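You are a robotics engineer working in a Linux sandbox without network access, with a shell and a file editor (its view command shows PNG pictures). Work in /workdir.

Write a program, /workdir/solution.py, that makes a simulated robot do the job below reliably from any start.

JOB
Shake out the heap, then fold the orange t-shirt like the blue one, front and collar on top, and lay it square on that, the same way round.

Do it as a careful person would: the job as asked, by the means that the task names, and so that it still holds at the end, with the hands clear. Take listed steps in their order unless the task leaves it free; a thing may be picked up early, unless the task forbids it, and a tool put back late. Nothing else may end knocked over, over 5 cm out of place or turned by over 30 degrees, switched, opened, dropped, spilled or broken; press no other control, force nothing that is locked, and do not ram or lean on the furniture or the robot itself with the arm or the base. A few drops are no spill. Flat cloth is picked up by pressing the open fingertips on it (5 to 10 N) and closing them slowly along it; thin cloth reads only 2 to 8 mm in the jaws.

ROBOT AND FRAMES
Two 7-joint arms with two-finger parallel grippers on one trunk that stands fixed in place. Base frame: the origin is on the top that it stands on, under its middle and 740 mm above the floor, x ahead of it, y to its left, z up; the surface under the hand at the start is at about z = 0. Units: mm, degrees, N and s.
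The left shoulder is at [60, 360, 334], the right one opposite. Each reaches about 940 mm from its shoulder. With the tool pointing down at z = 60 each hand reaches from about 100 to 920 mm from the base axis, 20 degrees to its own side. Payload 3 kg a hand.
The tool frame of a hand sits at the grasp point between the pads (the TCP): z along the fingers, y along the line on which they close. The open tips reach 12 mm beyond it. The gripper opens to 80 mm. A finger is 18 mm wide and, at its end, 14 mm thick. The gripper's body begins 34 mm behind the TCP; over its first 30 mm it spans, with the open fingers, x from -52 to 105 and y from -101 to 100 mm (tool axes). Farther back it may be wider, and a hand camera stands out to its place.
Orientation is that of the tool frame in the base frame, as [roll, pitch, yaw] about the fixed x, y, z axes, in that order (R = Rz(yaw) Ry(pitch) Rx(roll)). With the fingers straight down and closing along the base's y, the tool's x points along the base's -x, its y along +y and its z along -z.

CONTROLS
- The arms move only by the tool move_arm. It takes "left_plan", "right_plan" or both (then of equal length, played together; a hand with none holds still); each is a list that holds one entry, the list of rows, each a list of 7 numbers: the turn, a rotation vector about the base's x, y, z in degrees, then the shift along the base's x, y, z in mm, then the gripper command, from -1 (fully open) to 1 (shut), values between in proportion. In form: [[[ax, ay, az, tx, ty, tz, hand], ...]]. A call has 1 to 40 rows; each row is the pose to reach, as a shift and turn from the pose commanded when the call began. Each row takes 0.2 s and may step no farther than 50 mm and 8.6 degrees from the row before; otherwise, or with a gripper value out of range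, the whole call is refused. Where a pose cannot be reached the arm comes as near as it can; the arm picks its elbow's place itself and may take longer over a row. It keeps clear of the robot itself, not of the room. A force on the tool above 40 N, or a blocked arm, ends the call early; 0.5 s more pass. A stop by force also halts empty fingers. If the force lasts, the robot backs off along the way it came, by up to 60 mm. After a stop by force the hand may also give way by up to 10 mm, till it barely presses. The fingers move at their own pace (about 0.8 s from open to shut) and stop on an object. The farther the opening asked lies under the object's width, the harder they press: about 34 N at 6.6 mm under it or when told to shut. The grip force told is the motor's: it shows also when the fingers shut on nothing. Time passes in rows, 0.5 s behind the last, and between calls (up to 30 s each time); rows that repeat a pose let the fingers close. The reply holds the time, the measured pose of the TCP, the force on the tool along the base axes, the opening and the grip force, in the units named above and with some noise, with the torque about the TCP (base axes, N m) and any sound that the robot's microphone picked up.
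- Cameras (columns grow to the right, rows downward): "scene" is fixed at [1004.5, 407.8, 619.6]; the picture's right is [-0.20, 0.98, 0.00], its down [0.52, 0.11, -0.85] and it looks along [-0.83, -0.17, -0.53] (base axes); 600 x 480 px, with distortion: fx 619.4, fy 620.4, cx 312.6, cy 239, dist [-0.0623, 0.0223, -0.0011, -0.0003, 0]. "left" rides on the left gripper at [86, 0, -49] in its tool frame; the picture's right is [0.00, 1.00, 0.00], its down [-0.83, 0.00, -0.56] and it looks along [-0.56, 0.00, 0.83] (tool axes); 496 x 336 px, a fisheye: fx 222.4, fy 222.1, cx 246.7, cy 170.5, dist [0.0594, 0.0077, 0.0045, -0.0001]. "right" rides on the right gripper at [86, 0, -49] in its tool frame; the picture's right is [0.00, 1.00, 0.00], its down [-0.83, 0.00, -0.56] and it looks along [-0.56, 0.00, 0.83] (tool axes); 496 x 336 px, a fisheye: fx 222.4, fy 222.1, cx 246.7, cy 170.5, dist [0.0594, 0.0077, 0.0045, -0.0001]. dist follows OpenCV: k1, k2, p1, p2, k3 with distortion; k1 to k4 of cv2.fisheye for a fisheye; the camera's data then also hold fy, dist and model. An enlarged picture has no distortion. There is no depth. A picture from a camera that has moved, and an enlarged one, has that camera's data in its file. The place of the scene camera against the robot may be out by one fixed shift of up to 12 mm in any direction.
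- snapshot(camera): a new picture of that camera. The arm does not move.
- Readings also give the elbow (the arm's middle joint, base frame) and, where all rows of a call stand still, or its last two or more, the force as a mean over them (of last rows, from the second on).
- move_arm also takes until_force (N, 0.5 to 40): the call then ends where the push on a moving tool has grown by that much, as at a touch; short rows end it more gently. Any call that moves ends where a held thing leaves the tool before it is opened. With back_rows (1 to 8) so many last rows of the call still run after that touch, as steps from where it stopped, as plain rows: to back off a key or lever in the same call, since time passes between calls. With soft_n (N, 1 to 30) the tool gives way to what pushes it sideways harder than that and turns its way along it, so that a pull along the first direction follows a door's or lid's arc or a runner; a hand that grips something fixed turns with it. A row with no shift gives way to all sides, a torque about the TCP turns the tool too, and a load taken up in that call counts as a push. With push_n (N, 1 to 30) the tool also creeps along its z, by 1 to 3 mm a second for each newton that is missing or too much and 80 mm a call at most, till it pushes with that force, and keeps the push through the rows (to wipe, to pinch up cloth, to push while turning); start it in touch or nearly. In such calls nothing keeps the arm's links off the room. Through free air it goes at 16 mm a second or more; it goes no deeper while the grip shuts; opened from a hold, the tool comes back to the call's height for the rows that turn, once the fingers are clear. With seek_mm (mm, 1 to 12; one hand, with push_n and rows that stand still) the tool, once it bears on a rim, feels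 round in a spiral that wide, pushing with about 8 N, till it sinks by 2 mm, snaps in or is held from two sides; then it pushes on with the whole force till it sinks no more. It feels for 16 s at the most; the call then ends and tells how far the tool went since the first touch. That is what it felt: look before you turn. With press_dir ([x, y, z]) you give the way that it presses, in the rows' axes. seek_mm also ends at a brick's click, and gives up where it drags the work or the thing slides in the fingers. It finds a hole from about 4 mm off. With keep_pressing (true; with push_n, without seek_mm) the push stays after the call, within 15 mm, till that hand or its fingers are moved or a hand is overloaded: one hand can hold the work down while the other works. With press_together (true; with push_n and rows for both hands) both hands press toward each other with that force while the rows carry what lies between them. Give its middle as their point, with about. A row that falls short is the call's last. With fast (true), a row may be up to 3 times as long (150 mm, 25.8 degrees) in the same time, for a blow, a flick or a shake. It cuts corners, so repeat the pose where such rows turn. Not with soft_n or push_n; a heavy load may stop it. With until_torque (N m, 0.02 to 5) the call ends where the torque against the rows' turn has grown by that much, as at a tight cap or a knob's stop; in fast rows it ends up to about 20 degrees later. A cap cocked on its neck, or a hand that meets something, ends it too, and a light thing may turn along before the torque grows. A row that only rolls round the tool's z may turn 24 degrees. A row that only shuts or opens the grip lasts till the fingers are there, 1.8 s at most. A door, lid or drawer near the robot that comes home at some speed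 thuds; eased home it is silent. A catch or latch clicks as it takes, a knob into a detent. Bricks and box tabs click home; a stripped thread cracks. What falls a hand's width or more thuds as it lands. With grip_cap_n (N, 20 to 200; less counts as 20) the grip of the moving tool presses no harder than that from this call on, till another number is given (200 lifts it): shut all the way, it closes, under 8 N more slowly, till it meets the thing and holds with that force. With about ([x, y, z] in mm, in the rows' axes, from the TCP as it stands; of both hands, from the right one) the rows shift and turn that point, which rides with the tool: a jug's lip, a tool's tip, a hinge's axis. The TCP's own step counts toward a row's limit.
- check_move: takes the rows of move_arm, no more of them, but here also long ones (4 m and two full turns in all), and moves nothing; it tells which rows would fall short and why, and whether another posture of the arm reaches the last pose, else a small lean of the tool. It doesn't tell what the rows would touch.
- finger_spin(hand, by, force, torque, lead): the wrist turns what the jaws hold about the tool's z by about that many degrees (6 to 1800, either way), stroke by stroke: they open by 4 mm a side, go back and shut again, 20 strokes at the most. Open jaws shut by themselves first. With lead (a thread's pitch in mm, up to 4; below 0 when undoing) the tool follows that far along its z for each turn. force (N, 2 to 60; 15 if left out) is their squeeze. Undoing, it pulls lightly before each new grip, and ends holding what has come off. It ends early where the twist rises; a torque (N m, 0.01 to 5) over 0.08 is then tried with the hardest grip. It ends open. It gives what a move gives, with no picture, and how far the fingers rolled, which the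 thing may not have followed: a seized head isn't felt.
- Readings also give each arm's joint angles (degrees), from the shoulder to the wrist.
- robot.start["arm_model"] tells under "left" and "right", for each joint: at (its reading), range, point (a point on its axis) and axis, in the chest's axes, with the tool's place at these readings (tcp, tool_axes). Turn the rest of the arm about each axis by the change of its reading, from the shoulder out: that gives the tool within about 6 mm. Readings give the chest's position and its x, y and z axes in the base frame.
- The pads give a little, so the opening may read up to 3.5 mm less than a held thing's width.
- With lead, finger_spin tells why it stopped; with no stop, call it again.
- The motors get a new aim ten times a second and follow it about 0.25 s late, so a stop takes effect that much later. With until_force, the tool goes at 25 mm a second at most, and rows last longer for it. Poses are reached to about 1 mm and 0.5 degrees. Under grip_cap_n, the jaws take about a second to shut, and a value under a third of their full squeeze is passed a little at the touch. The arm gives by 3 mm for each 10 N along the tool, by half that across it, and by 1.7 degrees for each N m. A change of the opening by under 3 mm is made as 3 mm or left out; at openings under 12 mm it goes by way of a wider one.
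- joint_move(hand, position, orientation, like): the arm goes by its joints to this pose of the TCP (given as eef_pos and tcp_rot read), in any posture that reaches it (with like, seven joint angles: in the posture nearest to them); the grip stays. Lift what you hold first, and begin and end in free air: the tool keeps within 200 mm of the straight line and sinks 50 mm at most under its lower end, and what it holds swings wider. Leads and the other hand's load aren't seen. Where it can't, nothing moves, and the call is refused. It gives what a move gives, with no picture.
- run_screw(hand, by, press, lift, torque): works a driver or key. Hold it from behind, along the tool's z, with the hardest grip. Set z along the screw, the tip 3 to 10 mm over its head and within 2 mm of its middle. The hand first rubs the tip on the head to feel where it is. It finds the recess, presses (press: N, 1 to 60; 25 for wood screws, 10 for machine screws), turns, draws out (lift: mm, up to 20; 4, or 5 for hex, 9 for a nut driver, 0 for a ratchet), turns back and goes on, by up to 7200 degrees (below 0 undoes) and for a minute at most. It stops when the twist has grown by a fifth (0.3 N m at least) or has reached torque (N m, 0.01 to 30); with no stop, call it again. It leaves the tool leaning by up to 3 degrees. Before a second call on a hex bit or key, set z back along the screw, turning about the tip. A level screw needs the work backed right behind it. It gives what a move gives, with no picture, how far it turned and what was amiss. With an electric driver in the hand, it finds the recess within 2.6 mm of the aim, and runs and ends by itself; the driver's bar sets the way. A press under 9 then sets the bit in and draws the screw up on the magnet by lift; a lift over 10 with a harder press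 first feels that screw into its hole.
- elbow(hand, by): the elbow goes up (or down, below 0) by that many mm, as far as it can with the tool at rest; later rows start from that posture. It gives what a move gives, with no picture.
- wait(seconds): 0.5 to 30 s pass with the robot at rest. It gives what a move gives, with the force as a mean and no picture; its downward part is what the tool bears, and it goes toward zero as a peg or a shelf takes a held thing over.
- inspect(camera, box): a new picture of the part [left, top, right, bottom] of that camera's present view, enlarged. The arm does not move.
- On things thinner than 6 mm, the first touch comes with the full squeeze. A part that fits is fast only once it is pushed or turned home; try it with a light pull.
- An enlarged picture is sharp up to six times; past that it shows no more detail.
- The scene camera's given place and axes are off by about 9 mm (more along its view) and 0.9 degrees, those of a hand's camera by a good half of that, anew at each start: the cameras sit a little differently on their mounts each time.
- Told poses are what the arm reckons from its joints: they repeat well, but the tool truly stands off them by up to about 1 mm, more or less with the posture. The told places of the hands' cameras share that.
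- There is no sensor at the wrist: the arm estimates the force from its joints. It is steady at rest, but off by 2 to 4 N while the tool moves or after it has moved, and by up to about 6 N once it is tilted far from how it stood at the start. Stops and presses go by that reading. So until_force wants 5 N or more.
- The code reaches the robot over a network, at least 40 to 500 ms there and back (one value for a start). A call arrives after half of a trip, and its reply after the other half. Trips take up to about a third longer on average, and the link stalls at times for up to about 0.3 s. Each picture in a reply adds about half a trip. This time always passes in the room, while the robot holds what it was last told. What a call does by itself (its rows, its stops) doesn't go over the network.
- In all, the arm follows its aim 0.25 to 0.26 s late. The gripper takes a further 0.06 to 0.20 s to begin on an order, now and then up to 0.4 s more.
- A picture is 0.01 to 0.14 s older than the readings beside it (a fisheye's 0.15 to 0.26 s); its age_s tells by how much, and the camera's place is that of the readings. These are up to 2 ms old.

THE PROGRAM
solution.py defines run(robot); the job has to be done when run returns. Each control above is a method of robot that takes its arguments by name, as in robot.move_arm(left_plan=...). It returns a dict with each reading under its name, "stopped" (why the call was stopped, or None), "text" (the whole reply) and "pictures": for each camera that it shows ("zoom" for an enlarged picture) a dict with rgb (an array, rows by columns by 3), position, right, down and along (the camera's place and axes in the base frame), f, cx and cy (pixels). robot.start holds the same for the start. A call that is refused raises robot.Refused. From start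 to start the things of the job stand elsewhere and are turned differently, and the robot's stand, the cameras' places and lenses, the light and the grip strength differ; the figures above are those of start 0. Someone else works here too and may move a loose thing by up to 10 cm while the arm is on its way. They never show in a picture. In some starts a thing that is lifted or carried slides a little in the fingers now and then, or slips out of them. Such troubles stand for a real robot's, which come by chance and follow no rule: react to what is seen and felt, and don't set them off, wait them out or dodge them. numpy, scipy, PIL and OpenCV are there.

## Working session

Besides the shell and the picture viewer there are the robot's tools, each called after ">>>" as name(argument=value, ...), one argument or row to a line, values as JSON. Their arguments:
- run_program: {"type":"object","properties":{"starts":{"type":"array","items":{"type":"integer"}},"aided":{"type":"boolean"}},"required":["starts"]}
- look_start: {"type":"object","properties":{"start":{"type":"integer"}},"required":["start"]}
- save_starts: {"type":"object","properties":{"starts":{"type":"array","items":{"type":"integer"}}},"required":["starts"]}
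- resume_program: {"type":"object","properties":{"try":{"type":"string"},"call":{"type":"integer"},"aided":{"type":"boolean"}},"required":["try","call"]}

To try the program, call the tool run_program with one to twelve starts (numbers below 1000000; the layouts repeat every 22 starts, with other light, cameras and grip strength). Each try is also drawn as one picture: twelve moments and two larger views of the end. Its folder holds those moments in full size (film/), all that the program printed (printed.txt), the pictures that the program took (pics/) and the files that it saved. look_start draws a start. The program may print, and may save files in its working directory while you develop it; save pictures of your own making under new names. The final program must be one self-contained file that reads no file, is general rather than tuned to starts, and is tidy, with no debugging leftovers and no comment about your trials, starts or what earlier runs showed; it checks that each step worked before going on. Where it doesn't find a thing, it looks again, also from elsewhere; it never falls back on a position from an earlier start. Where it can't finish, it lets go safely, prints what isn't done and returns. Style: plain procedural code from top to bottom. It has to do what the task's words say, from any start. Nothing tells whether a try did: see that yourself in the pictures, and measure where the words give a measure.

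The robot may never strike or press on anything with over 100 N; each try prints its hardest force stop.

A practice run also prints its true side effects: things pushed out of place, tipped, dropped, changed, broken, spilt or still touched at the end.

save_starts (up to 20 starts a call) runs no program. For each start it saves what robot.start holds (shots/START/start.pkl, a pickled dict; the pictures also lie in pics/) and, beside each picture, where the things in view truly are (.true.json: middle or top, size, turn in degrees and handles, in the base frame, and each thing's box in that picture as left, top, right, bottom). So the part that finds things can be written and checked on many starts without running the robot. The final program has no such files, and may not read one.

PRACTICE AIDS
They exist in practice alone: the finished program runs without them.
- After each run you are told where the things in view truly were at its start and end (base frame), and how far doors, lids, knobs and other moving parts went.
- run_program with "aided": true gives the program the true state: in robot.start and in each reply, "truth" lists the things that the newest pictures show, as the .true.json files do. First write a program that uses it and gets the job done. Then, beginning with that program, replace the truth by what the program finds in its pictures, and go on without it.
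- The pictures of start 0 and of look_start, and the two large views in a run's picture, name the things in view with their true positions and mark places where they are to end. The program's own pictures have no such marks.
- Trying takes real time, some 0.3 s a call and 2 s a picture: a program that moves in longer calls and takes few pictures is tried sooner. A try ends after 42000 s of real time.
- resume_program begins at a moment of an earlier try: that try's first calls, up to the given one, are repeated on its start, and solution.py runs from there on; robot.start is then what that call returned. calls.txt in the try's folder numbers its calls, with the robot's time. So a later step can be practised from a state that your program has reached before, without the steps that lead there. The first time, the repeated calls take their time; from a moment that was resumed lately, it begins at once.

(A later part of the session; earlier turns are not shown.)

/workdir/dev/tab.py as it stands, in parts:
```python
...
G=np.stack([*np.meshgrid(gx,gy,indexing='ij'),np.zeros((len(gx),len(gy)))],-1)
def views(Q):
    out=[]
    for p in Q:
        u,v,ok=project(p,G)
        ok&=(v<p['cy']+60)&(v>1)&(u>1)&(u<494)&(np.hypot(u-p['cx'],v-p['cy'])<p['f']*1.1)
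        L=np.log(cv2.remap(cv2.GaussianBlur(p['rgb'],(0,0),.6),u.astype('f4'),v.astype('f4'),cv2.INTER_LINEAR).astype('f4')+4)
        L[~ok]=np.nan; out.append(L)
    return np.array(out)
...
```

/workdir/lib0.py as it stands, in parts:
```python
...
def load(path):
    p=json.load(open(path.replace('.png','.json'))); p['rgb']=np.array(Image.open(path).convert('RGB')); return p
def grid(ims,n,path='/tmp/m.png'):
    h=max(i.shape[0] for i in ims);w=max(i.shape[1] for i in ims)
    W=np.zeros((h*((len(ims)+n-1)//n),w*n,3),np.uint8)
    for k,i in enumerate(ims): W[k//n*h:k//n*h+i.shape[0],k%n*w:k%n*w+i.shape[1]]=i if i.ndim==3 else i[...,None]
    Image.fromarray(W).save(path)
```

```bash
cd /workdir; cat dev/base.py dev/c6.py dev/e12.py dev/e13.py
```

```text
import os
import time
import numpy as np
import cv2
from scipy.spatial.transform import Rotation as Rot

HANDS = ("left", "right")
SIDE = {"left": 1, "right": -1}
CAM = np.array([86.0, 0, -49])
S = {}
T0 = time.time()
NUM = int(os.getcwd().split("start")[-1].split("_")[0]) if "start" in os.getcwd() else int(os.environ.get("NUM", 10))


def say(*a):
    with open("log.txt" if "start" in os.getcwd() else "/dev/stdout", "a") as f:
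        print(*a, file=f)


def turn_of(p):
    return Rot.from_euler("ZYX", [p[3], -p[4], p[5]], degrees=True) * Rot.from_matrix(np.diag([-1.0, 1, -1]))


def note(r):
    S["last"] = r
    for h in HANDS:
        q = Rot.from_euler("xyz", r[h + "_tcp_rot"], degrees=True)
        yaw, pitch, roll = (q * Rot.from_matrix(np.diag([-1.0, 1, -1]))).as_euler("ZYX", degrees=True)
        mid = -90 * SIDE[h]
        S[h] = np.array([*r[h + "_eef_pos"], (yaw - mid + 180) % 360 - 180 + mid, -pitch, roll, S[h][6] if h in S else 80])


def begin(robot):
    S["robot"] = robot
    note(robot.start)


def pose(x=None, y=None, z=None, yaw=None, tilt=None, roll=None, gap=None):
    return np.array([np.nan if v is None else v for v in (x, y, z, yaw, tilt, roll, gap)], float)


def route(ways, step, turn):
    cur = {h: S[h].copy() for h in ways}
    out = {h: [] for h in ways}
    for i in range(max(len(w) for w in ways.values())):
        nxt = {h: np.where(np.isnan(w[min(i, len(w) - 1)]), cur[h], w[min(i, len(w) - 1)]) for h, w in ways.items()}
        n = int(np.ceil(max(max(np.linalg.norm((nxt[h] - cur[h])[:3]) / step, np.linalg.norm((nxt[h] - cur[h])[3:6]) / turn, 0.5) for h in ways)))
        for h in ways:
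            out[h] += [np.r_[(cur[h] + (nxt[h] - cur[h]) * (k + 1) / n)[:6], nxt[h][6]] for k in range(n)]
        cur = nxt
    return out


def go(ways, step=45, **opts):
    if step > 49:
        opts["fast"] = True
    rows = route(ways, step, 20 if step > 49 else 8)
    n = len(next(iter(rows.values())))
    for a in range(0, n, 40):
        plans = {h + "_plan": [[[*map(float, (turn_of(p) * turn_of(S[h]).inv()).as_rotvec(degrees=True)), *map(float, p[:3] - S[h][:3]), float(1 - p[6] / 40)] for p in w[a:a + 40]]] for h, w in rows.items()}
        r = S["robot"].move_arm(**plans, **opts)
        note(r)
        for h, w in rows.items():
            aim = w[min(a + 39, n - 1)]
            S[h][6] = aim[6]
            if r["stopped"] or (np.linalg.norm(S[h][:3] - aim[:3]) > 8 and "push_n" not in opts):
                say("  OFF", h, S[h].round(), aim.round(), r["stopped"], r[h + "_joint angles"], [l for l in r["text"].split("\n") if ":" not in l[:24]])
                return False
    return True


def project(p, P):
    d = np.asarray(P, float) - np.asarray(p["position"])
    x, y, z = d @ np.asarray(p["right"]), d @ np.asarray(p["down"]), d @ np.asarray(p["along"])
    k = p.get("dist")
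    if p.get("model") == "fisheye":
        r = np.hypot(x, y) + 1e-9
        t = np.arctan2(r, z)
        td = t * (1 + k[0] * t**2 + k[1] * t**4 + k[2] * t**6 + k[3] * t**8)
        u, v, ok = x / r * td, y / r * td, t < 1.05
    else:
        u, v = x / np.maximum(z, 1e-3), y / np.maximum(z, 1e-3)
        r2 = u * u + v * v
        ok = (z > 1) & (r2 < 2.5)
        if k is not None:
            s = 1 + k[0] * r2 + k[1] * r2**2 + k[4] * r2**3
            u, v = u * s + 2 * k[2] * u * v + k[3] * (r2 + 2 * u * u), v * s + k[2] * (r2 + 2 * v * v) + 2 * k[3] * u * v
    u, v = p["cx"] + p["f"] * u, p["cy"] + p.get("fy", p["f"]) * v
    h, w = p["rgb"].shape[:2]
    return u, v, ok & (u >= 0) & (v >= 0) & (u <= w - 1) & (v <= h - 1)


def top_view(pic, centre, half, z=0.0, res=2.0):
    a = np.arange(-half, half, res)
    XY = np.stack(np.meshgrid(a + centre[0], a + centre[1], indexing="ij"), -1)
    u, v, ok = project(pic, np.dstack([XY, np.full(XY.shape[:2], z)]))
    return cv2.remap(np.ascontiguousarray(pic["rgb"]), u.astype("f4"), v.astype("f4"), cv2.INTER_LINEAR), ok, XY


def shirt_mask(rgb, ok):
    L = np.log(cv2.GaussianBlur(rgb.astype("f4"), (0, 0), 1.0) + 3)
    a, b = L[..., 0] - L[..., 1], L[..., 2] - L[..., 1]
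    f = a + 0.5 * b
    wood = ok & (a > 0.2) & (f < 0.25) & (b < -0.25)
    m = (ok & (f > np.median(f[wood]) + 0.13) & (L[..., 0] > 3.6)).astype("u1")
    m = cv2.morphologyEx(m, cv2.MORPH_OPEN, np.ones((3, 3), "u1"))
    n, lab, st, cen = cv2.connectedComponentsWithStats(m)
    if n < 2:
        return m
    k = 1 + np.argmax(st[1:, 4] * np.exp(-np.sum((cen[1:] - m.shape[0] / 2) ** 2, 1) / (m.shape[0] / 4) ** 2))
    c = max(cv2.findContours((lab == k).astype("u1"), cv2.RETR_EXTERNAL, cv2.CHAIN_APPROX_NONE)[0], key=len)
    return cv2.drawContours(np.zeros_like(m), [c], 0, 1, -1)


def log(tag, r=None):
    T = {t["name"]: t for t in (r or S["last"]).get("truth", [])}
    o = T.get("orange t-shirt", {})
    r = S["last"]
    say(f"[{tag}] t={r['time']} real={time.time()-T0:.0f}", *[f"{h[0]}:{S[h][:5].round().astype(int).tolist()} op {r[h+'_opening']} F {r[h+'_wrist_force']}" for h in HANDS])
    if o:
        say("     own", [[int(v) for v in c] for c in o["own_corners"]], "neck", [int(v) for v in o["neck"]], "open", o["lies_open"], "top", o["top_z"])
    return o


def unit(v):
    return np.asarray(v, float) / (np.linalg.norm(v) + 1e-9)


def heading(h, v):
    mid = -90 * SIDE[h]
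    return (np.degrees(np.arctan2(v[1], v[0])) - mid + 180) % 360 - 180 + mid
PARK = {h: pose(440, 360 * SIDE[h], 300, -20 * SIDE[h], 0, 0, 80) for h in HANDS}
SEQ = [0]


def look(c, tag, h="right", z=400):
    o = HANDS[h == "left"]
    p = pose(0, 0, 0, 0, -25, 0, 80)
    p[:3] = np.array([c[0] - 20, c[1], z]) - turn_of(p).apply(CAM)
    if np.linalg.norm((S[o] - PARK[o])[:3]) > 20:
        go({o: [PARK[o]]}, 100)
    go({h: [p]}, 100)
    r = S["robot"].snapshot(camera=h)
    o = log(tag, r)
    rgb, ok, XY = top_view(r["pictures"][h], c, 225, 8, 1)
    rgb[::50, ::5] = 255
    rgb[25::50, ::5] = rgb[::5, 25::50] = 255
    rgb = top_view(r["pictures"][h], c, 225, 8, 1)[0]
    for k in range(25, 450, 50):
        rgb[k, 25::50] = 255
    SEQ[0] += 1
    if "start" in os.getcwd():
        cv2.imwrite(f"v_{SEQ[0]}{tag}.png", rgb[::-1, ::-1, ::-1])
    return o


def yaw_for(h, d):
    a = np.degrees(np.arctan2(d[1], d[0])) + 90
    return (a + 45 * SIDE[h] + 90) % 180 - 90 - 45 * SIDE[h]


def grab(h, edge, d, gap, out=2, top=0, force=7):
    """pinch across an edge; d points inward"""
    o = HANDS[h == "left"]
    if np.linalg.norm((S[o] - PARK[o])[:3]) > 20:
        go({o: [PARK[o]]}, 100)
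    edge, d = np.array(edge, float), unit(d)
    c = edge + d * (gap / 2 - out)
    go({h: [pose(*c, 130, yaw_for(h, d), 0, 0, gap), pose(z=60 + top)]}, 100)
    go({h: [pose(z=35 + top), pose(z=24 + top)]})
    go({h: [pose()] * 4 + [pose(*(c + d * (gap - g) / 2), gap=g) for g in (gap * .7, max(gap * .4, 12), 0)] + [pose()]}, push_n=force)
    log("pinched")
    return edge + d * (gap - out)


def swing(h, q, hgt, z1=26, n=6):
    p = S[h][:2].copy()
    z0 = S[h][2]
    go({h: [pose(*(p + (q - p) * (1 - np.cos(a)) / 2), z0 + (z1 - z0) * a / np.pi + hgt * np.sin(a)) for a in np.linspace(0, np.pi, n + 1)[1:]]})
    log("swung")


def let_go(h, d, gap=40, sweep=15):
    p = S[h][:2].copy()
    d = unit(d)
    go({h: [pose(*(p + d * gap / 4), gap=gap / 2), pose(*(p + d * gap / 2), gap=gap), pose(), pose(*(p + d * (gap / 2 + sweep)), S[h][2] + 15), pose(z=S[h][2] + 55), pose(z=140)]})


def grab2(E, d, gap, out=2, top=0, tilt=10, force=7):
    d = unit(d)
    C = {h: np.array(E[h], float) + d * (gap / 2 - out) for h in HANDS}
    e = unit(C["right"] - C["left"])
    Y = {h: heading(h, e * SIDE[h]) for h in HANDS}
    go({h: [pose(*(C[h] - e * SIDE[h] * 90), 200, Y[h], tilt, 0, gap)] for h in HANDS}, 100)
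    go({h: [pose(*C[h], 70 + top), pose(z=35 + top), pose(z=24 + top)] for h in HANDS})
    go({h: [pose()] * 4 + [pose(*(C[h] + d * (gap - g) / 2), gap=g) for g in (gap * .7, max(gap * .4, 12), 0)] + [pose()] for h in HANDS}, push_n=force, press_dir=[0, 0, -1])
    log("pinched")


def swing2(v, hgt, z1=26, n=8, spread=0):
    v = np.array(v, float)
    e = unit(S["left"][:2] - S["right"][:2])
    go({h: [pose(*(S[h][:2] + v * (1 - np.cos(a)) / 2 + e * SIDE[h] * spread / 2), S[h][2] + (z1 - S[h][2]) * a / np.pi + hgt * np.sin(a)) for a in np.linspace(0, np.pi, n + 1)[1:]] for h in HANDS})
    log("swung")


def let_go2(d, gap=40, sweep=15):
    d = unit(d)
    e = unit(S["left"][:2] - S["right"][:2])
    go({h: [pose(*(p + d * gap / 4), gap=gap / 2), pose(*(p + d * gap / 2), gap=gap), pose(), pose(*(p + d * (gap / 2 + sweep)), S[h][2] + 15), pose(z=S[h][2] + 55), pose(*(p + d * (gap / 2 + sweep) + e * SIDE[h] * 30), 140)] for h in HANDS for p in [S[h][:2].copy()]})
def both(*pts):
    y = {h: S[h][1] for h in HANDS}
    return {h: [pose(x, y[h], z) for x, z in pts] for h in HANDS}


def iron(h, d, n=55):
    p, d = S[h][:2].copy(), unit(d)
    return [pose(*(p + 6 * d), gap=12), pose(*(p + 12 * d), gap=24), pose(), pose(*(p + 35 * d)), pose(*(p + n * d)), pose(z=80), pose(z=140)]


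def run(robot):
    begin(robot)
    grab("left", (545, 177), (0, -1), 28)
    swing("left", np.array([540, 46]), 60, 28)
    let_go("left", (0, -1), 30, 8)
    grab("right", (545, -173), (0, 1), 28)
    swing("right", np.array([540, -44]), 60, 32)
    let_go("right", (0, 1), 30, 8)
    look([460, 0], "sl", "left")
    go({"left": [PARK["left"]]}, 100)
    grab2({"left": (626, 68), "right": (626, -66)}, (-1, 0), 28)
    go(both((585, 100), (520, 220), (420, 330), (380, 440)))
    log("hang", robot.inspect(camera="scene", box=[0, 100, 400, 420]))
    go(both((300, 410), (300, 370), (400, 300), (470, 215), (500, 170)))
    log("mid", robot.inspect(camera="scene", box=[0, 160, 400, 480]))
    go(both((470, 185), (400, 165), (340, 110), (305, 40)))
    log("end")
    go({h: iron(h, (-1, 0), 60) + [pose(330)] for h in HANDS})
    look([460, 0], "half", "left")
    robot.inspect(camera="scene", box=[0, 300, 240, 480])
def run(robot):
    begin(robot)
    X = 2
    c, f = np.array([584.0, 299]), unit([0.087, 0.996])
    h = "left"
    if X == 2:
        grab(h, (458, 10), (-1, 0), 44, force=9)
        y0 = S[h][3]
        go({h: [pose(400, 10, 90), pose(340, 10, 200), pose(z=250), pose(*(c - f * 95), 250, y0 + 85)]})
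        log("hang", robot.inspect(camera="scene", box=[0, 160, 400, 480]))
        go({h: [pose(*(c - f * 85), 205), pose(*(c - f * 10), 140), pose(*(c + f * 55), 68)]})
        log("laid")
        p = S[h][:2].copy()
        go({h: [pose(*(p + f * 10), gap=20), pose(*(p + f * 22), gap=44), pose(), pose(z=100), pose(z=180)]})
    look([560, 290], "done", "left")
    robot.inspect(camera="left", box=[148, 40, 348, 200])
```

```bash
cd /workdir; cat dev/kin.py dev/cal.py dev/cal2.py dev/tab.py dev/mock.py lib0.py show2.sh
```

```text
import numpy as np, pickle
from scipy.spatial.transform import Rotation as Rot
AM=pickle.load(open('/workdir/shots/0/start.pkl','rb'))['arm_model']
def rodr(a,t):
    K=np.array([[0,-a[2],a[1]],[a[2],0,-a[0]],[-a[1],a[0],0]]); return np.eye(3)+np.sin(t)*K+(1-np.cos(t))*K@K
def fk(h,q):
    m=AM[h]; R=np.eye(3); p=np.array([0,0,334.]); P=[];A=[]
    for j in range(7):
        a=np.array(m['axis'][j]);a=a/np.linalg.norm(a); c=np.array(m['point'][j])
        P.append(R@c+p);A.append(R@a)
        r=rodr(a,np.radians(q[j]-m['at'][j])); p=p+R@(c-r@c); R=R@r
    return R@np.array(m['tcp'])+p, R@np.array(m['tool_axes']).T, np.array(P), np.array(A)
def ik(h,x,R,q,it=30):
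    q=np.array(q,float); rg=np.array(AM[h]['range']); mid=rg.mean(1); half=(rg[:,1]-rg[:,0])/2
    for k in range(it):
        t,M,P,A=fk(h,q)
        e=np.r_[(x-t)/300,Rot.from_matrix(R@M.T).as_rotvec()]
        J=np.vstack([np.cross(A,t-P).T/300,A.T])
        s=(q-mid)/half
        w=np.where(np.abs(s)>.995,.02,1)
        Jw=J*w; Ji=Jw.T@np.linalg.inv(Jw@Jw.T+1e-4*np.eye(6))
        g=-.15*s**5*3; g[2]-=.05*s[2]
        g=g*(k<it-4)
        d=w*(Ji@e)+(np.eye(7)-np.linalg.pinv(J,1e-2)@J)@g
        d=d/max(1,np.abs(d).max()/.3)
        q=np.clip(q+np.degrees(d),rg[:,0],rg[:,1])
    t,M,P,A=fk(h,q)
    return q,np.linalg.norm(x-t),np.degrees(Rot.from_matrix(R@M.T).magnitude()),np.min(np.minimum(q-rg[:,0],rg[:,1]-q))
HB=np.array([[0,y,z,r] for y in (-70,-35,0,35,70) for z,r in((-68,36),)]+[[86,0,-52,27],[50,0,-70,20],[0,0,-120,50],[0,0,-165,52],[0,0,-207,58],[0,0,-245,52],[0,0,-15,12],[0,30,-15,20],[0,-30,-15,20]],float)
def spheres(h,q):
    t,M,P,A=fk(h,q)
    s=[np.c_[t+HB[:,:3]@M.T,HB[:,3]]]
    for a,b,r in((P[3],P[4],66),(P[1],P[2],68)):
        s.append(np.c_[a+(b-a)*np.linspace(0,1,7)[:,None],np.full(7,r)])
    s.append([[*P[0][:2],z,78] for z in (60,150,240)])
    return np.vstack(s)
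def gap(a,b): return (np.linalg.norm(a[:,None,:3]-b[None,:,:3],axis=2)-a[:,None,3]-b[None,:,3]).min()
POLE=np.array([[0,0,z,55 if z<130 else 25] for z in range(30,900,30)],float)
import sys; sys.path.insert(0,'/workdir')
from lib0 import load, grid
import glob, time, json
import numpy as np, cv2
from scipy.spatial.transform import Rotation as Rot
from scipy.optimize import least_squares

def rays(p, uv):
    K = np.array([[p["f"], 0, p["cx"]], [0, p["fy"], p["cy"]], [0, 0, 1]])
    n = cv2.fisheye.undistortPoints(np.array(uv, float).reshape(-1, 1, 2), K, np.array(p["dist"][:4], float)).reshape(-1, 2)
    d = np.c_[n, np.ones(len(n))]
    return d / np.linalg.norm(d, axis=1)[:, None]

def axes(p): return np.array([p["right"], p["down"], p["along"]], float).T

def calibrate(pics):
    sift = cv2.SIFT_create(1500, contrastThreshold=0.012)
    feats = []
    for h, p in pics:
        grey = np.log(p["rgb"].astype("f4").mean(2) + 8)
        grey = np.clip(128 + 110 * (grey - cv2.GaussianBlur(grey, (0, 0), 20)), 0, 255).astype("u1")
        v, u = np.indices(grey.shape)
        keep = (v < p["cy"] + 58) & (np.hypot(u - p["cx"], v - p["cy"]) < p["f"] * 1.0)
        k, d = sift.detectAndCompute(grey, keep.astype("u1"))
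        feats.append((rays(p, np.array([q.pt for q in k]) - 0.25), d))
    pairs = []
    for i in range(len(pics)):
        for j in range(i):
            (a, da), (b, db) = feats[i], feats[j]
            m = np.array([(x.queryIdx, x.trainIdx) for x, y in cv2.BFMatcher().knnMatch(da, db, k=2) if x.distance < 0.75 * y.distance]).reshape(-1, 2).astype(int)
            pairs += [(i, j, *a[k], *b[l]) for k, l in m]
    pairs = np.array(pairs)
    which = np.array([h == "right" for h, p in pics], int)
    R0 = np.array([axes(p) for h, p in pics]); P0 = np.array([p["position"] for h, p in pics], float)
    def meet(x, pr):
        x = x.reshape(2, 6)[which]
        R = R0 @ Rot.from_rotvec(x[:, 3:], degrees=True).as_matrix()
        P = P0 + np.einsum("nij,nj->ni", R0, x[:, :3])
        i, j = pr[:, :2].astype(int).T
        a, b = np.einsum("nij,nj->ni", R[i], pr[:, 2:5]), np.einsum("nij,nj->ni", R[j], pr[:, 5:8])
        n = np.cross(a, b); nn = (n * n).sum(1); w = P[j] - P[i]
        s, t = (np.cross(w, b) * n).sum(1) / nn, (np.cross(w, a) * n).sum(1) / nn
        return (w * n).sum(1) / np.sqrt(nn) / np.hypot(s, t) * 222, P[i] + s[:, None] * a, np.minimum(s, t)
    x = np.zeros(12)
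    for gate in (5, 1.5, 0.8):
        e, X, s = meet(x, pairs)
        ok = (abs(e) < gate) & (s > 200) & (s < 2500)
        pr = pairs[ok]; flat = (abs(X[ok, 2]) < 6 + 4 * gate)
        res = lambda x: np.r_[meet(x, pr)[0] / 0.3, meet(x, pr)[1][flat, 2] / 3, x / ([3] * 3 + [0.35] * 3 + [3] * 3 + [0.35] * 3)]
        x = least_squares(res, x, loss="soft_l1").x
    e, X, s = meet(x, pr)
    return x.reshape(2, 6), (len(pairs), len(pr), flat.sum(), np.round(np.std(e), 2), np.round(np.median(X[flat, 2]), 1), np.round(np.std(X[flat, 2]), 1))

def fixed(p, x):
    R = axes(p); q = dict(p)
    q["position"] = np.array(p["position"]) + R @ x[:3]
    q["right"], q["down"], q["along"] = (R @ Rot.from_rotvec(x[3:], degrees=True).as_matrix()).T
    return q

def survey(s):
    return [("left" if "left" in f else "right", load(f)) for f in sorted(glob.glob(f'/workdir/runs/007_start{s}/pics/*.png'))[3:]]

if __name__ == "__main__":
    from lib0 import topview
    for s in [0,1,2,3,5,6,7,9,10,12,14,19]:
        pics = survey(s); t = time.time()
        x, info = calibrate(pics)
        T = {t['name']: t for c in ['scene','left','right'] for t in json.load(open(f'/workdir/shots/{s}/pics/000_{c}.true.json'))['things']}
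        c = T['folded blue t-shirt']['centre']
        out = []
        for use in (0, 1):
            C = []
            for h, p in pics:
                q = fixed(p, x[int(h == "right")] * use); q['rgb'] = q['rgb'].copy(); q['rgb'][int(q['cy']) + 62:] = 0
                t_ = topview(q, c[0]-150, c[0]+150, c[1]-150, c[1]+150, 1, 34).astype(float)
                m = t_[..., 2] > 1.0 * t_[..., 0] + 3
                if m.sum() > 27000 and (t_.sum(2)[20:-20,20:-20] < 5).sum() < 50:
                    n, lab, st, cen = cv2.connectedComponentsWithStats(cv2.morphologyEx(m.astype('u1'), cv2.MORPH_OPEN, np.ones((9, 9))))
                    k = 1 + st[1:, 4].argmax(); C.append((150 - cen[k][::-1]).round().astype(int).tolist())
            out.append(C)
        print(s, x.round(1).tolist(), info, round(time.time() - t, 1)); print('   ', out[0], '\n   ', out[1])
import sys; sys.path.insert(0,'/workdir'); sys.path.insert(0,'/workdir/dev')
from cal import *
from lib0 import project
RES=2.5
GX,GY=np.arange(-100,800,RES),np.arange(-700,700,RES)
XYZ=np.stack([*np.meshgrid(GX,GY,indexing='ij'),np.zeros((len(GX),len(GY)))],-1)
def flat_view(p):
    u,v,ok=project(p,XYZ)
    ok&=(v<p['cy']+60)&(v>2)&(np.hypot(u-p['cx'],v-p['cy'])<p['f']*.9)
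    L=np.log(cv2.remap(p['rgb'],u.astype('f4'),v.astype('f4'),cv2.INTER_LINEAR).astype('f4')+5)
    g=L.mean(2); hp=cv2.GaussianBlur(g,(0,0),.8)-cv2.GaussianBlur(g,(0,0),4)
    hp=hp/np.sqrt(cv2.GaussianBlur(hp*hp,(0,0),8)+1e-4)
    wood=ok&(L[...,0]-L[...,2]>.35)&(L[...,0]-L[...,1]<.5)
    return np.clip(128+45*hp,0,255).astype('u1'),cv2.erode(wood.astype('u1'),np.ones((21,21)))
def matches(pics,x):
    Q=[fixed(p,x[int(h=='right')]) for h,p in pics]; V=[flat_view(q) for q in Q]; out=[]
    for i in range(len(Q)):
        for j in range(i):
            c=cv2.goodFeaturesToTrack(V[i][0],150,.01,12,mask=V[i][1]&V[j][1],blockSize=15)
            if c is None: continue
            for u,v in c.reshape(-1,2).astype(int):
                if min(u,v)<22 or u>len(GY)-23 or v>len(GX)-23: continue
                s=cv2.matchTemplate(V[j][0][v-21:v+22,u-21:u+22],V[i][0][v-13:v+14,u-13:u+14],cv2.TM_CCOEFF_NORMED)
                a,b=np.unravel_index(s.argmax(),s.shape)
                if s[a,b]<.55 or min(a,b)<1 or max(a,b)>15: continue
                n=s[a-1:a+2,b-1:b+2]
                gv,gu=np.gradient(n); H=np.array([[n[0,1]+n[2,1]-2*n[1,1],(gv[1,2]-gv[1,0])/2],[(gv[1,2]-gv[1,0])/2,n[1,0]+n[1,2]-2*n[1,1]]])
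                if np.linalg.eigvalsh(H).max()>-.015: continue
                d=np.array([a-8,b-8])-np.linalg.solve(H,[gv[1,1],gu[1,1]])
                A=XYZ[v,u]; B=A+[*d*RES,0]
                out.append((i,j,*(A-Q[i]['position'])@axes(Q[i]),*(B-Q[j]['position'])@axes(Q[j])))
    return np.array(out)
def miss(pics,x,pr):
    which = np.array([h == "right" for h, p in pics], int)
    R0 = np.array([axes(p) for h, p in pics]); P0 = np.array([p["position"] for h, p in pics], float)
    x = x.reshape(2, 6)[which]
    R = R0 @ Rot.from_rotvec(x[:, 3:], degrees=True).as_matrix(); P = P0 + np.einsum("nij,nj->ni", R0, x[:, :3])
    o=[]
    for k,r in ((pr[:,0].astype(int),pr[:,2:5]),(pr[:,1].astype(int),pr[:,5:8])):
        d=np.einsum("nij,nj->ni",R[k],r); o.append(P[k,:2]-d[:,:2]*(P[k,2]/d[:,2])[:,None])
    return o[0]-o[1]
def cal2(pics):
    x=np.zeros(12)
    for sc in (3,1):
        pr=matches(pics,x.reshape(2,6))
        x=least_squares(lambda x:np.r_[miss(pics,x,pr).ravel()/sc,x/np.tile([4,4,6,.5,.5,.5],2)],x,loss='cauchy').x
    return x.reshape(2,6),pr
if __name__=='__main__':
  np.set_printoptions(suppress=True,linewidth=200)
  for s in [0,1,2,3,5,6,7,9,10,12,14,19]:
    pics=survey(s); t=time.time(); x,pr=cal2(pics); t=time.time()-t; x1,_=calibrate(pics)
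    print(s,len(pr),round(t,1),[np.percentile(np.linalg.norm(miss(pics,y,pr),axis=1),[50,80]).round(1).tolist() for y in (0*x,x1,x)],'\n   ',x.ravel().round(1),'\n   ',x1.ravel().round(1))
import sys; sys.path.insert(0,'/workdir'); sys.path.insert(0,'/workdir/dev')
from cal2 import *
import pickle, warnings
warnings.simplefilter('ignore')
R=4
gx,gy=np.arange(-200,1000,R),np.arange(-900,900,R)
G=np.stack([*np.meshgrid(gx,gy,indexing='ij'),np.zeros((len(gx),len(gy)))],-1)
def views(Q):
    out=[]
    for p in Q:
        u,v,ok=project(p,G)
        ok&=(v<p['cy']+60)&(v>1)&(u>1)&(u<494)&(np.hypot(u-p['cx'],v-p['cy'])<p['f']*1.1)
        L=np.log(cv2.remap(cv2.GaussianBlur(p['rgb'],(0,0),.6),u.astype('f4'),v.astype('f4'),cv2.INTER_LINEAR).astype('f4')+4)
        L[~ok]=np.nan; out.append(L)
    return np.array(out)
if __name__=='__main__':
    ims=[]; D={}
    for s in [0,1,2,3,5,6,7,9,10,12,14,19]:
        pics=survey(s); x,pr=cal2(pics); Q=[fixed(p,x[int(h=='right')]) for h,p in pics]; D[s]=Q
        L=views(Q)
        F=np.stack([L[...,0]-L[...,1],L[...,2]-L[...,1],L.mean(-1)*.25],-1)
        g=np.array([[cv2.Sobel(cv2.GaussianBlur(f,(0,0),.8),-1,a,1-a)/8 for a in (0,1)] for f in F])
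        gm=np.nanmedian(g,0)
        mag=np.nan_to_num(np.sqrt((gm**2).sum((0,3))))
        ims.append(np.clip(mag*12000,0,255).astype('u1')[::-1,::-1])
    pickle.dump(D,open('/tmp/Q.pkl','wb'))
    grid(ims,4)
import sys,pickle,json,runpy,copy,numpy as np
from scipy.spatial.transform import Rotation as Rot
sys.path.insert(0,'/workdir/dev'); import kin
class Refused(Exception): pass
class M:
    Refused=Refused
    def __init__(s,i):
        s.start=pickle.load(open(f'/workdir/shots/{i}/start.pkl','rb'))
        T={}
        for c in ['scene','left','right']:
            for t in json.load(open(f'/workdir/shots/{i}/pics/000_{c}.true.json'))['things']: T[t['name']]=t
        s.start['truth']=list(T.values()); import os; [t.update(own_corners=json.loads(os.environ['OWN'])) for t in s.start['truth'] if 'OWN' in os.environ and 'own_corners' in t]; s.r=dict(s.start); s.r['pictures']={}; s.q={h:s.start[h+'_joint angles'] for h in ('left','right')}; s.n=0
    def move_arm(s,left_plan=None,right_plan=None,fast=False,**kw):
        n=None; Q={}; s.n+=1; bad=''
        for h,p in (('left',left_plan),('right',right_plan)):
            if p is None: continue
            json.dumps(p)
            a=np.array(p[0]); assert 1<=len(a)<=40 and a.shape[1]==7 and n in (None,len(a)); n=len(a)
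            assert np.abs(a[:,6]).max()<=1
            b=np.vstack([np.zeros(7),a]); k=3 if fast else 1
            assert np.linalg.norm(np.diff(b[:,3:6],axis=0),axis=1).max()<=50*k,'step'
            R=Rot.from_rotvec(b[:,:3],degrees=True)
            assert np.degrees((R[1:]*R[:-1].inv()).magnitude()).max()<=8.6*k,'turn'
            Q[h]=[]; R0=Rot.from_euler('xyz',s.r[h+'_tcp_rot'],degrees=True)
            for i in range(n):
                s.q[h],e,ea,mg=kin.ik(h,np.array(s.r[h+'_eef_pos'])+a[i,3:6],(R[i+1]*R0).as_matrix(),s.q[h],10); Q[h].append(s.q[h])
                if e>3 or ea>2 or mg<3: bad=f' REACH {h} row {i} {np.round(np.array(s.r[h+"_eef_pos"])+a[i,3:6])} e={e:.0f} {ea:.0f} q={np.round(s.q[h])}'
            s.r[h+'_eef_pos']=[round(float(v),1) for v in np.array(s.r[h+'_eef_pos'])+a[-1,3:6]]
            s.r[h+'_tcp_rot']=list((R[-1]*Rot.from_euler('xyz',s.r[h+'_tcp_rot'],degrees=True)).as_euler('xyz',degrees=True))
            s.r[h+'_opening']=max(4,40*(1-a[-1,6]))
        g=gp=999
        for i in range(n):
            sp=[kin.spheres(h,Q[h][i] if h in Q else s.q[h]) for h in ('left','right')]
            g=min(g,kin.gap(*sp)); gp=min(gp,kin.gap(sp[0],kin.POLE),kin.gap(sp[1],kin.POLE))
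        if bad or g<15 or gp<15: print(f'!! call {s.n} gap {g:.0f} pole {gp:.0f}',bad)
        s.r['time']=round(s.r['time']+.2*n+.8,1)
        return dict(s.r)
    def wait(s,seconds): return dict(s.r)
    def elbow(s,hand,by): return dict(s.r)
    def check_move(s,**k): return {'text':'','stopped':None}
    def snapshot(s,camera):
        p=dict(s.start['pictures'][camera])
        if camera!='scene':
            R=Rot.from_euler('xyz',s.r[camera+'_tcp_rot'],degrees=True)
            p['position']=np.array(s.r[camera+'_eef_pos'])+R.apply([86,0,-49]);p['right']=R.apply([0,1,0]);p['down']=R.apply([-.828,0,-.561]);p['along']=R.apply([-.561,0,.828])
            import cv2; sys.path.insert(0,'/workdir'); from lib0 import project
            im=np.zeros_like(p['rgb']); im[:]=(130,90,55)
            poly=np.array(s.shapes.pop(0) if len(s.shapes)>1 else s.shapes[0],float); poly=np.vstack([np.linspace(a,b,20) for a,b in zip(poly,np.roll(poly,-1,0))])
            u,v,_=project(p,np.c_[poly,np.zeros(len(poly))]); cv2.fillPoly(im,[np.c_[u,v].astype('i4')],(150,78,48)); p['rgb']=im
        return {'text':'taken','stopped':None,'truth':s.start['truth'],'pictures':{camera:p}}
    shapes=[[(400,110),(300,-80),(420,-130),(500,-60)],[(430,-290),(340,0),(450,130),(520,20)],[(590,130),(590,-280),(300,50)],[(590,130),(590,-280),(300,-200),(300,50)]]
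    def inspect(s,camera,box): return {'text':'taken','stopped':None,'truth':s.start['truth'],'pictures':{'zoom':s.start['pictures']['scene']}}
if __name__=='__main__':
    runpy.run_path('/workdir/solution.py')['run'](M(int(sys.argv[1])))
import numpy as np, cv2, pickle, json
def project(p,P):
    P=np.asarray(P,float); d=P-np.asarray(p['position'])
    x=d@np.asarray(p['right']);y=d@np.asarray(p['down']);z=d@np.asarray(p['along'])
    m=p.get('model'); k=p.get('dist')
    if m=='fisheye':
        r=np.hypot(x,y)+1e-9; t=np.arctan2(r,z); td=t*(1+k[0]*t**2+k[1]*t**4+k[2]*t**6+k[3]*t**8)
        u=x/r*td; v=y/r*td; ok=t<1.25
    else:
        zz=np.maximum(z,1e-3);u=x/zz;v=y/zz; r2=u*u+v*v; ok=(z>1)&(r2<1.5)
        if k is not None:
            s=1+k[0]*r2+k[1]*r2**2+k[4]*r2**3
            u,v=u*s+2*k[2]*u*v+k[3]*(r2+2*u*u), v*s+k[2]*(r2+2*v*v)+2*k[3]*u*v
    return p['cx']+p['f']*u, p['cy']+p.get('fy',p['f'])*v, ok
def topview(p,x0,x1,y0,y1,res=2,z=0):
    # rows: x from x1 down to x0; columns: y from y1 to y0
    X,Y=np.meshgrid(np.arange(x1,x0,-res),np.arange(y1,y0,-res),indexing='ij')
    u,v,ok=project(p,np.stack([X,Y,np.full_like(X,z)],-1))
    u=np.where(ok,u,-10);v=np.where(ok,v,-10)
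    return cv2.remap(np.ascontiguousarray(p['rgb']),u.astype('f4'),v.astype('f4'),cv2.INTER_LINEAR)
from PIL import Image
def load(path):
    p=json.load(open(path.replace('.png','.json'))); p['rgb']=np.array(Image.open(path).convert('RGB')); return p
def grid(ims,n,path='/tmp/m.png'):
    h=max(i.shape[0] for i in ims);w=max(i.shape[1] for i in ims)
    W=np.zeros((h*((len(ims)+n-1)//n),w*n,3),np.uint8)
    for k,i in enumerate(ims): W[k//n*h:k//n*h+i.shape[0],k%n*w:k%n*w+i.shape[1]]=i if i.ndim==3 else i[...,None]
    Image.fromarray(W).save(path)
#!/bin/bash
cd /workdir; d=$(ls -d runs/* | tail -1); date; echo $d; cat $d/log.txt; python3 - $d $1 <<'P'
from lib0 import *
import glob,sys
d=sys.argv[1]; n=int(sys.argv[2]) if len(sys.argv)>2 else 1
ims=[np.array(Image.open(f).convert('RGB')) for f in sorted(glob.glob(d+'/v_*.png'))]+[cv2.resize(np.array(Image.open(f).convert('RGB')),(562,450)) for f in sorted(glob.glob(d+'/pics/*zoom.png'))[-n:] if n]
if ims: grid(ims,min(3,len(ims)))
P
```

```bash
cd /workdir; cat dev/e3.py dev/e5.py; ls /tmp/*.pkl; ls start0/pics; cat shots/0/pics/000_scene.true.json | head -c 3000
```

```text
V = (NUM // 22) % 12
ALONG = V % 2
INSET = (10, 20, 14)[V // 2 % 3]
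SLOW = V // 6
PARK = {h: pose(420, 420 * SIDE[h], 380, -60 * SIDE[h], 0, 0, 80) for h in HANDS}


def look(c, tag):
    h = "right"
    p = pose(0, 0, 0, 45, -22, 0, 80)
    p[:3] = np.array([*c, 470]) - turn_of(p).apply(CAM)
    go({h: [p], "left": [PARK["left"]]}, 100)
    r = S["robot"].snapshot(camera=h)
    log(tag, r)
    S["robot"].inspect(camera=h, box=[100, 0, 396, 296])
    rgb, ok, XY = top_view(r["pictures"][h], c, 400, 4)
    m = shirt_mask(rgb, ok)
    S["dbg"] = (rgb.copy(), XY, tag)
    cv2.drawContours(S["dbg"][0], cv2.findContours(m, 0, 1)[0], -1, (0, 255, 0), 1)
    mark([])
    return XY[m > 0]


def mark(ps):
    im, XY, tag = S["dbg"]
    for p in ps:
        i, j = ((np.array(p) - XY[0, 0]) / 2).astype(int)
        cv2.circle(im, (int(j), int(i)), 3, (255, 255, 0), -1)
    if "start" in os.getcwd():
        cv2.imwrite(f"v_{tag}.png", im[::-1, ::-1, ::-1])


def tip(P, t):
    d = unit(P[np.linalg.norm(P - t, axis=1) < 45].mean(0) - t)
    return t + INSET * d, d


def pinch(spots):
    ways = {}
    for h, (p, d) in spots.items():
        yaw = heading(h, d)
        if ALONG:
            yaw += 90 if abs(yaw + 90 + 45 * SIDE[h]) < abs(yaw - 90 + 45 * SIDE[h]) else -90
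        if abs(yaw + 90 * SIDE[h]) > 125:
            yaw -= 180 * np.sign(yaw + 90 * SIDE[h])
        ways[h] = [pose(*p, 130, yaw, 0, 0, 50), pose(z=60), pose(z=32), pose(z=24)]
    mark([p for p, d in spots.values()])
    go({h: [pose(*(S[h][:2] + ways[h][0][:2]) / 2, 300)] + ways[h] if h in ways else [PARK[h]] for h in HANDS}, 100)
    go({h: [pose()] * 4 + ([pose(gap=g) for g in (40, 30, 20, 12, 0)] if SLOW else [pose(gap=0)]) for h in spots}, push_n=7)
    log("pinched")


def shake(hs, amp=45, n=2):
    go({h: [pose(z=S[h][2] + d) for d in [-amp, amp] * n + [0]] for h in hs}, 140)


def release(hs):
    go({h: [pose(gap=35), pose(z=S[h][2] + 40), pose(z=160)] for h in hs}, 100)


def two(P, a, b, tag):
    a, b = (a, b) if a[1] > b[1] else (b, a)
    pinch({"left": tip(P, a), "right": tip(P, b)})
    d0 = np.linalg.norm(S["left"][:2] - S["right"][:2])
    c = np.array([400, -100])
    at = lambda d, x, z: {h: [pose(x, c[1] + SIDE[h] * d / 2, z, -90 * SIDE[h], 15 if z > 100 else 0)] for h in HANDS}
    m = (S["left"] + S["right"]) / 2
    w = at(d0 - 15, 400, 450)
    go({h: [pose(*(S[h][:2] * .9 + m[:2] * .1), 200)] + w[h] for h in HANDS}, 70)
    log(f"lifted d0={d0:.0f}")
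    f0 = S["last"]["left_wrist_force"][1] - S["last"]["right_wrist_force"][1]
    d = d0 - 15
    for k in range(8):
        d += 15
        go(at(d, 400, 450))
        f = S["last"]["left_wrist_force"][1] - S["last"]["right_wrist_force"][1] - f0
        log(f"stretch d={d:.0f} f={f/2:.1f}")
        if abs(f) > 12:
            break
    d -= 20
    go(at(d, 400, 450))
    shake(HANDS)
    log("shaken")
    go({h: at(d, 330, 400)[h] + at(d, 370, 270)[h] + at(d, 580, 40)[h] + at(d, 620, 25)[h] for h in HANDS})
    release(HANDS)
    return look([460, -100], tag), [np.array([620, c[1] + s * d / 2]) for s in (1, -1)]


def run(robot):
    begin(robot)
    say("variant", V, "along", ALONG, "inset", INSET, "slow", SLOW)
    c = log("start")["centre"]
    go({"left": [pose(c[0] + 10, c[1], 200, 0), pose(z=130), pose(z=85)], "right": [PARK["right"]]}, 70)
    go({"left": [pose(gap=0)]})
    go({"left": [pose(400, c[1] - 50, 380), pose(400, -150, 380, -60)]}, 90)
    shake(["left"])
    go({"left": [pose(400, -150, 260), pose(400, 60, 50), pose(400, 110, 40)]})
    release(["left"])
    P = look([400, 0], "a")
    t = P[np.argmax(np.linalg.norm(P - [400, 110], axis=1))]
    pinch({"right": tip(P, t)})
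    go({"right": [pose(400, -20, 300), pose(400, 120, 540, 70, 35)]}, 90)
    shake(["right"])
    log("hang")
    go({"right": [pose(430, 120, 440), pose(430, -230, 60, 90, 10), pose(430, -290, 25)]})
    release(["right"])
    P = look([430, -70], "b")
    b = P[np.argmax(np.linalg.norm(P - [430, -290], axis=1))]
    a = P[np.argmax(np.linalg.norm(P - b, axis=1))]
    P, ends = two(P, a, b, "c")
    t = P[np.argmax(np.minimum(*[np.linalg.norm(P - e, axis=1) for e in ends]))]
    e = max(ends, key=lambda e: np.linalg.norm(e - t))
    Q = P[np.linalg.norm(P - e, axis=1) < 60]
    two(P, t, Q[np.argmax(np.linalg.norm(Q - t, axis=1))] if len(Q) else e, "d")
    robot.snapshot(camera="scene")
PARK = {h: pose(420, 420 * SIDE[h], 380, -60 * SIDE[h], 0, 0, 80) for h in HANDS}


def look(c, tag):
    h = "right"
    p = pose(0, 0, 0, 45, -22, 0, 80)
    p[:3] = np.array([*c, 470]) - turn_of(p).apply(CAM)
    go({h: [p], "left": [PARK["left"]]}, 100)
    r = S["robot"].snapshot(camera=h)
    o = log(tag, r)
    rgb, ok, XY = top_view(r["pictures"][h], c, 300, 4, 1)
    if "start" in os.getcwd():
        cv2.imwrite(f"v_{tag}.png", rgb[::-1, ::-1, ::-1])
    S["robot"].snapshot(camera="scene")
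    return o


def pinch(spots):
    go({h: [pose(*(S[h][:2] + p) / 2, 250), pose(*p, 130, yaw, tilt, 0, 50), pose(z=60)] for h, (p, yaw, tilt) in spots.items()}, 100)
    go({h: [pose(z=35), pose(z=26)] for h in spots})
    go({h: [pose()] * 4 + [pose(gap=0)] for h in spots}, push_n=7)
    log("pinched")


def shake(hs, amp=45, n=2):
    go({h: [pose(z=S[h][2] + d) for d in [-amp, amp] * n + [0]] for h in hs}, 140)


def release(hs):
    go({h: [pose(gap=35), pose(z=S[h][2] + 40), pose(z=160)] for h in hs}, 100)


def run(robot):
    begin(robot)
    o = log("start", robot.snapshot(camera="right"))
    C = np.array(o["own_corners"])[:, :2]
    a, b = sorted(C[np.argsort(C[:, 0])[:2]], key=lambda p: -p[1])
    e = unit(a - b)
    n = np.array([e[1], -e[0]])
    yaw = np.degrees(np.arctan2(n[1], n[0]))
    pinch({"left": (a - 16 * e + 18 * n, yaw - 90, 0), "right": (b + 16 * e + 18 * n, yaw + 90, 0)})
    d = np.linalg.norm(S["left"][:2] - S["right"][:2]) + 8
    at = lambda x, z: {h: [pose(x, 0 + SIDE[h] * d / 2, z, -90 * SIDE[h], 0)] for h in HANDS}
    go({h: at(330, 200)[h] + at(450, 470)[h] for h in HANDS}, 70)
    log("lifted", robot.snapshot(camera="scene"))
    shake(HANDS)
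    log("shaken", robot.snapshot(camera="scene"))
    go({h: at(690, 440)[h] + at(660, 340)[h] + at(350, 50)[h] + at(290, 22)[h] for h in HANDS})
    release(HANDS)
    look([470, 0], "e")
/tmp/Q.pkl
000_left.json
000_left.png
000_right.json
000_right.png
000_scene.json
000_scene.png
{"time_s": 0.0, "things": [{"name": "orange t-shirt", "centre": [400.0, 246.0, 33.0], "corners": [[457.0, 334.0, 3.0], [311.0, 322.0, 10.0], [360.0, 144.0, 7.0], [495.0, 205.0, 14.0]], "top_z": 117.0, "own_corners": [[334.0, 166.0, 3.0], [413.0, 207.0, 1.0], [496.0, 218.0, 4.0], [322.0, 308.0, 1.0]], "lies_open": 0.23, "neck": [459.0, 328.0, 11.0], "box": [219, 319, 353, 442]}, {"name": "folded blue t-shirt", "centre": [537.0, -4.0, 30.0], "size": [180.0, 199.0, 20.0], "yaw": 136.0, "tilt": 0, "foot_top_z": [20.0, 41.0], "box": [-4, 360, 151, 493]}, {"name": "folded yellow t-shirt", "centre": [536.0, -12.0, 10.0], "size": [180.0, 199.0, 20.0], "yaw": 133.0, "tilt": 0, "foot_top_z": [-2.0, 22.0], "box": [-3, 445, 145, 492]}]}
```

View /workdir/start0/pics/000_scene.png

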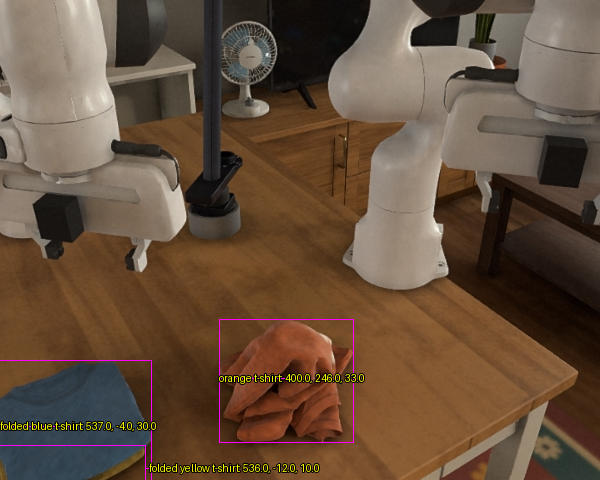

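```bash
cd /workdir; cat > dev/tab2.py <<'E'
import sys; sys.path.insert(0,'/workdir'); sys.path.insert(0,'/workdir/dev')
from tab import *
D=pickle.load(open('/tmp/Q.pkl','rb'))
def truth(s): return {t['name']: t for c in ['scene','left','right'] for t in json.load(open(f'/workdir/shots/{s}/pics/000_{c}.true.json'))['things']}
def fit_table(L,inside):
    F=np.stack([L[...,0]-L[...,1],L[...,2]-L[...,1],L.mean(-1)*.25],-1)
    g=np.array([[cv2.Sobel(cv2.GaussianBlur(f,(0,0),.8),-1,a,1-a)/8 for a in (0,1)] for f in F])
    gm=np.nan_to_num(np.nanmedian(g,0))   # 2,H,W,3 ; [0]=d/dx [1]=d/dy
    mag=np.sqrt((gm**2).sum((0,3)))
    seen=np.isfinite(L[...,0]).any(0)
    I=mag>.004
    P=G[I][:,:2]; g=gm[:,I]; w=np.minimum(mag[I]/.012,1)/mag[I]**4
    best=None
    for ang in np.arange(0,90,.5):
        n=np.array([np.cos(np.radians(ang)),np.sin(np.radians(ang))]); out=[]
        for k in range(4):
            e=w*(((n[0]*g[0]+n[1]*g[1])**2).sum(1))**2
            lo=(inside@n).max()
            d=P@n; m=d>lo
            hist=np.bincount(((d[m]-lo)/4).astype(int),e[m],minlength=400)
            hist=np.convolve(hist,[1,1,1],'same')-np.convolve(hist,np.ones(21)/7,'same')
            out.append((hist.max(),lo+4*hist.argmax()+2,n,hist))
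            n=np.array([-n[1],n[0]])
        sc=sum(o[0] for o in out)
        if best is None or sc>best[0]: best=(sc,ang,out)
    return best
if __name__=='__main__':
    ims=[]
    for s,Q in D.items():
        L=views(Q); T=truth(s)
        b=T['folded blue t-shirt']; a=np.radians(b['yaw']); ex=np.array([np.cos(a),np.sin(a)]); ey=np.array([-ex[1],ex[0]])
        pc=[np.array(b['centre'][:2])+i*90*ex+j*100*ey for i in(-1,1) for j in (-1,1)]
        inside=np.array([[60,360],[60,-360],[0,0],T['orange t-shirt']['centre'][:2]]+pc)
        t=time.time(); sc,ang,out=fit_table(L,inside)
        print(s,ang,[(round(o[0]),round(o[1])) for o in out],'size',round(out[0][1]+out[2][1]),round(out[1][1]+out[3][1]),round(time.time()-t,1),'pile yaw',b['yaw'],b['centre'])
        im=np.nan_to_num(np.exp(np.nanmedian(L,0))*1.3).clip(0,255).astype('u1').copy()
        C=[out[k][1]*out[k][2]+out[(k+1)%4][1]*out[(k+1)%4][2] for k in range(4)]
        cv2.polylines(im,[np.array([[(c[1]+900)/4,(c[0]+200)/4] for c in C]).astype('i4')],True,(0,255,0),1)
        ims.append(im[::-1,::-1])
    grid(ims,4)
E
python3 dev/tab2.py
```

```text
0 45.0 [(239, 656), (158, 342), (75, 226), (469, 520)] size 883 862 2.5 pile yaw 136.0 [537.0, -4.0, 30.0]
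1 45.0 [(352, 379), (102, 266), (177, 424), (401, 696)] size 803 962 2.6 pile yaw 58.0 [181.0, -566.0, 30.0]
2 45.0 [(433, 515), (151, 218), (222, 235), (314, 800)] size 750 1018 2.5 pile yaw 44.0 [311.0, -499.0, 30.0]
3 45.0 [(374, 450), (185, 390), (102, 226), (376, 430)] size 676 820 2.6 pile yaw 151.0 [394.0, 12.0, 30.0]
5 45.0 [(289, 548), (144, 218), (83, 226), (537, 535)] size 774 753 2.5 pile yaw 128.0 [514.0, -11.0, 30.0]
6 45.0 [(281, 591), (154, 342), (64, 226), (581, 529)] size 817 871 2.4 pile yaw 146.0 [513.0, -7.0, 30.0]
7 45.0 [(387, 546), (153, 362), (85, 218), (454, 478)] size 764 840 2.4 pile yaw 133.0 [431.0, -3.0, 30.0]
9 45.0 [(388, 549), (172, 382), (119, 226), (415, 421)] size 775 803 2.6 pile yaw 118.0 [419.0, 40.0, 30.0]
10 0.0 [(406, 728), (275, 548), (248, 74), (297, 710)] size 802 1258 2.4 pile yaw 175.0 [584.0, 299.0, 30.0]
12 45.0 [(385, 546), (164, 382), (88, 226), (442, 436)] size 772 818 2.6 pile yaw 143.0 [415.0, 55.0, 30.0]
14 45.0 [(415, 549), (142, 218), (103, 226), (556, 531)] size 775 750 2.6 pile yaw 135.0 [488.0, -26.0, 30.0]
19 45.0 [(343, 552), (137, 314), (102, 226), (379, 520)] size 778 834 2.7 pile yaw 139.0 [527.0, -7.0, 30.0]
```

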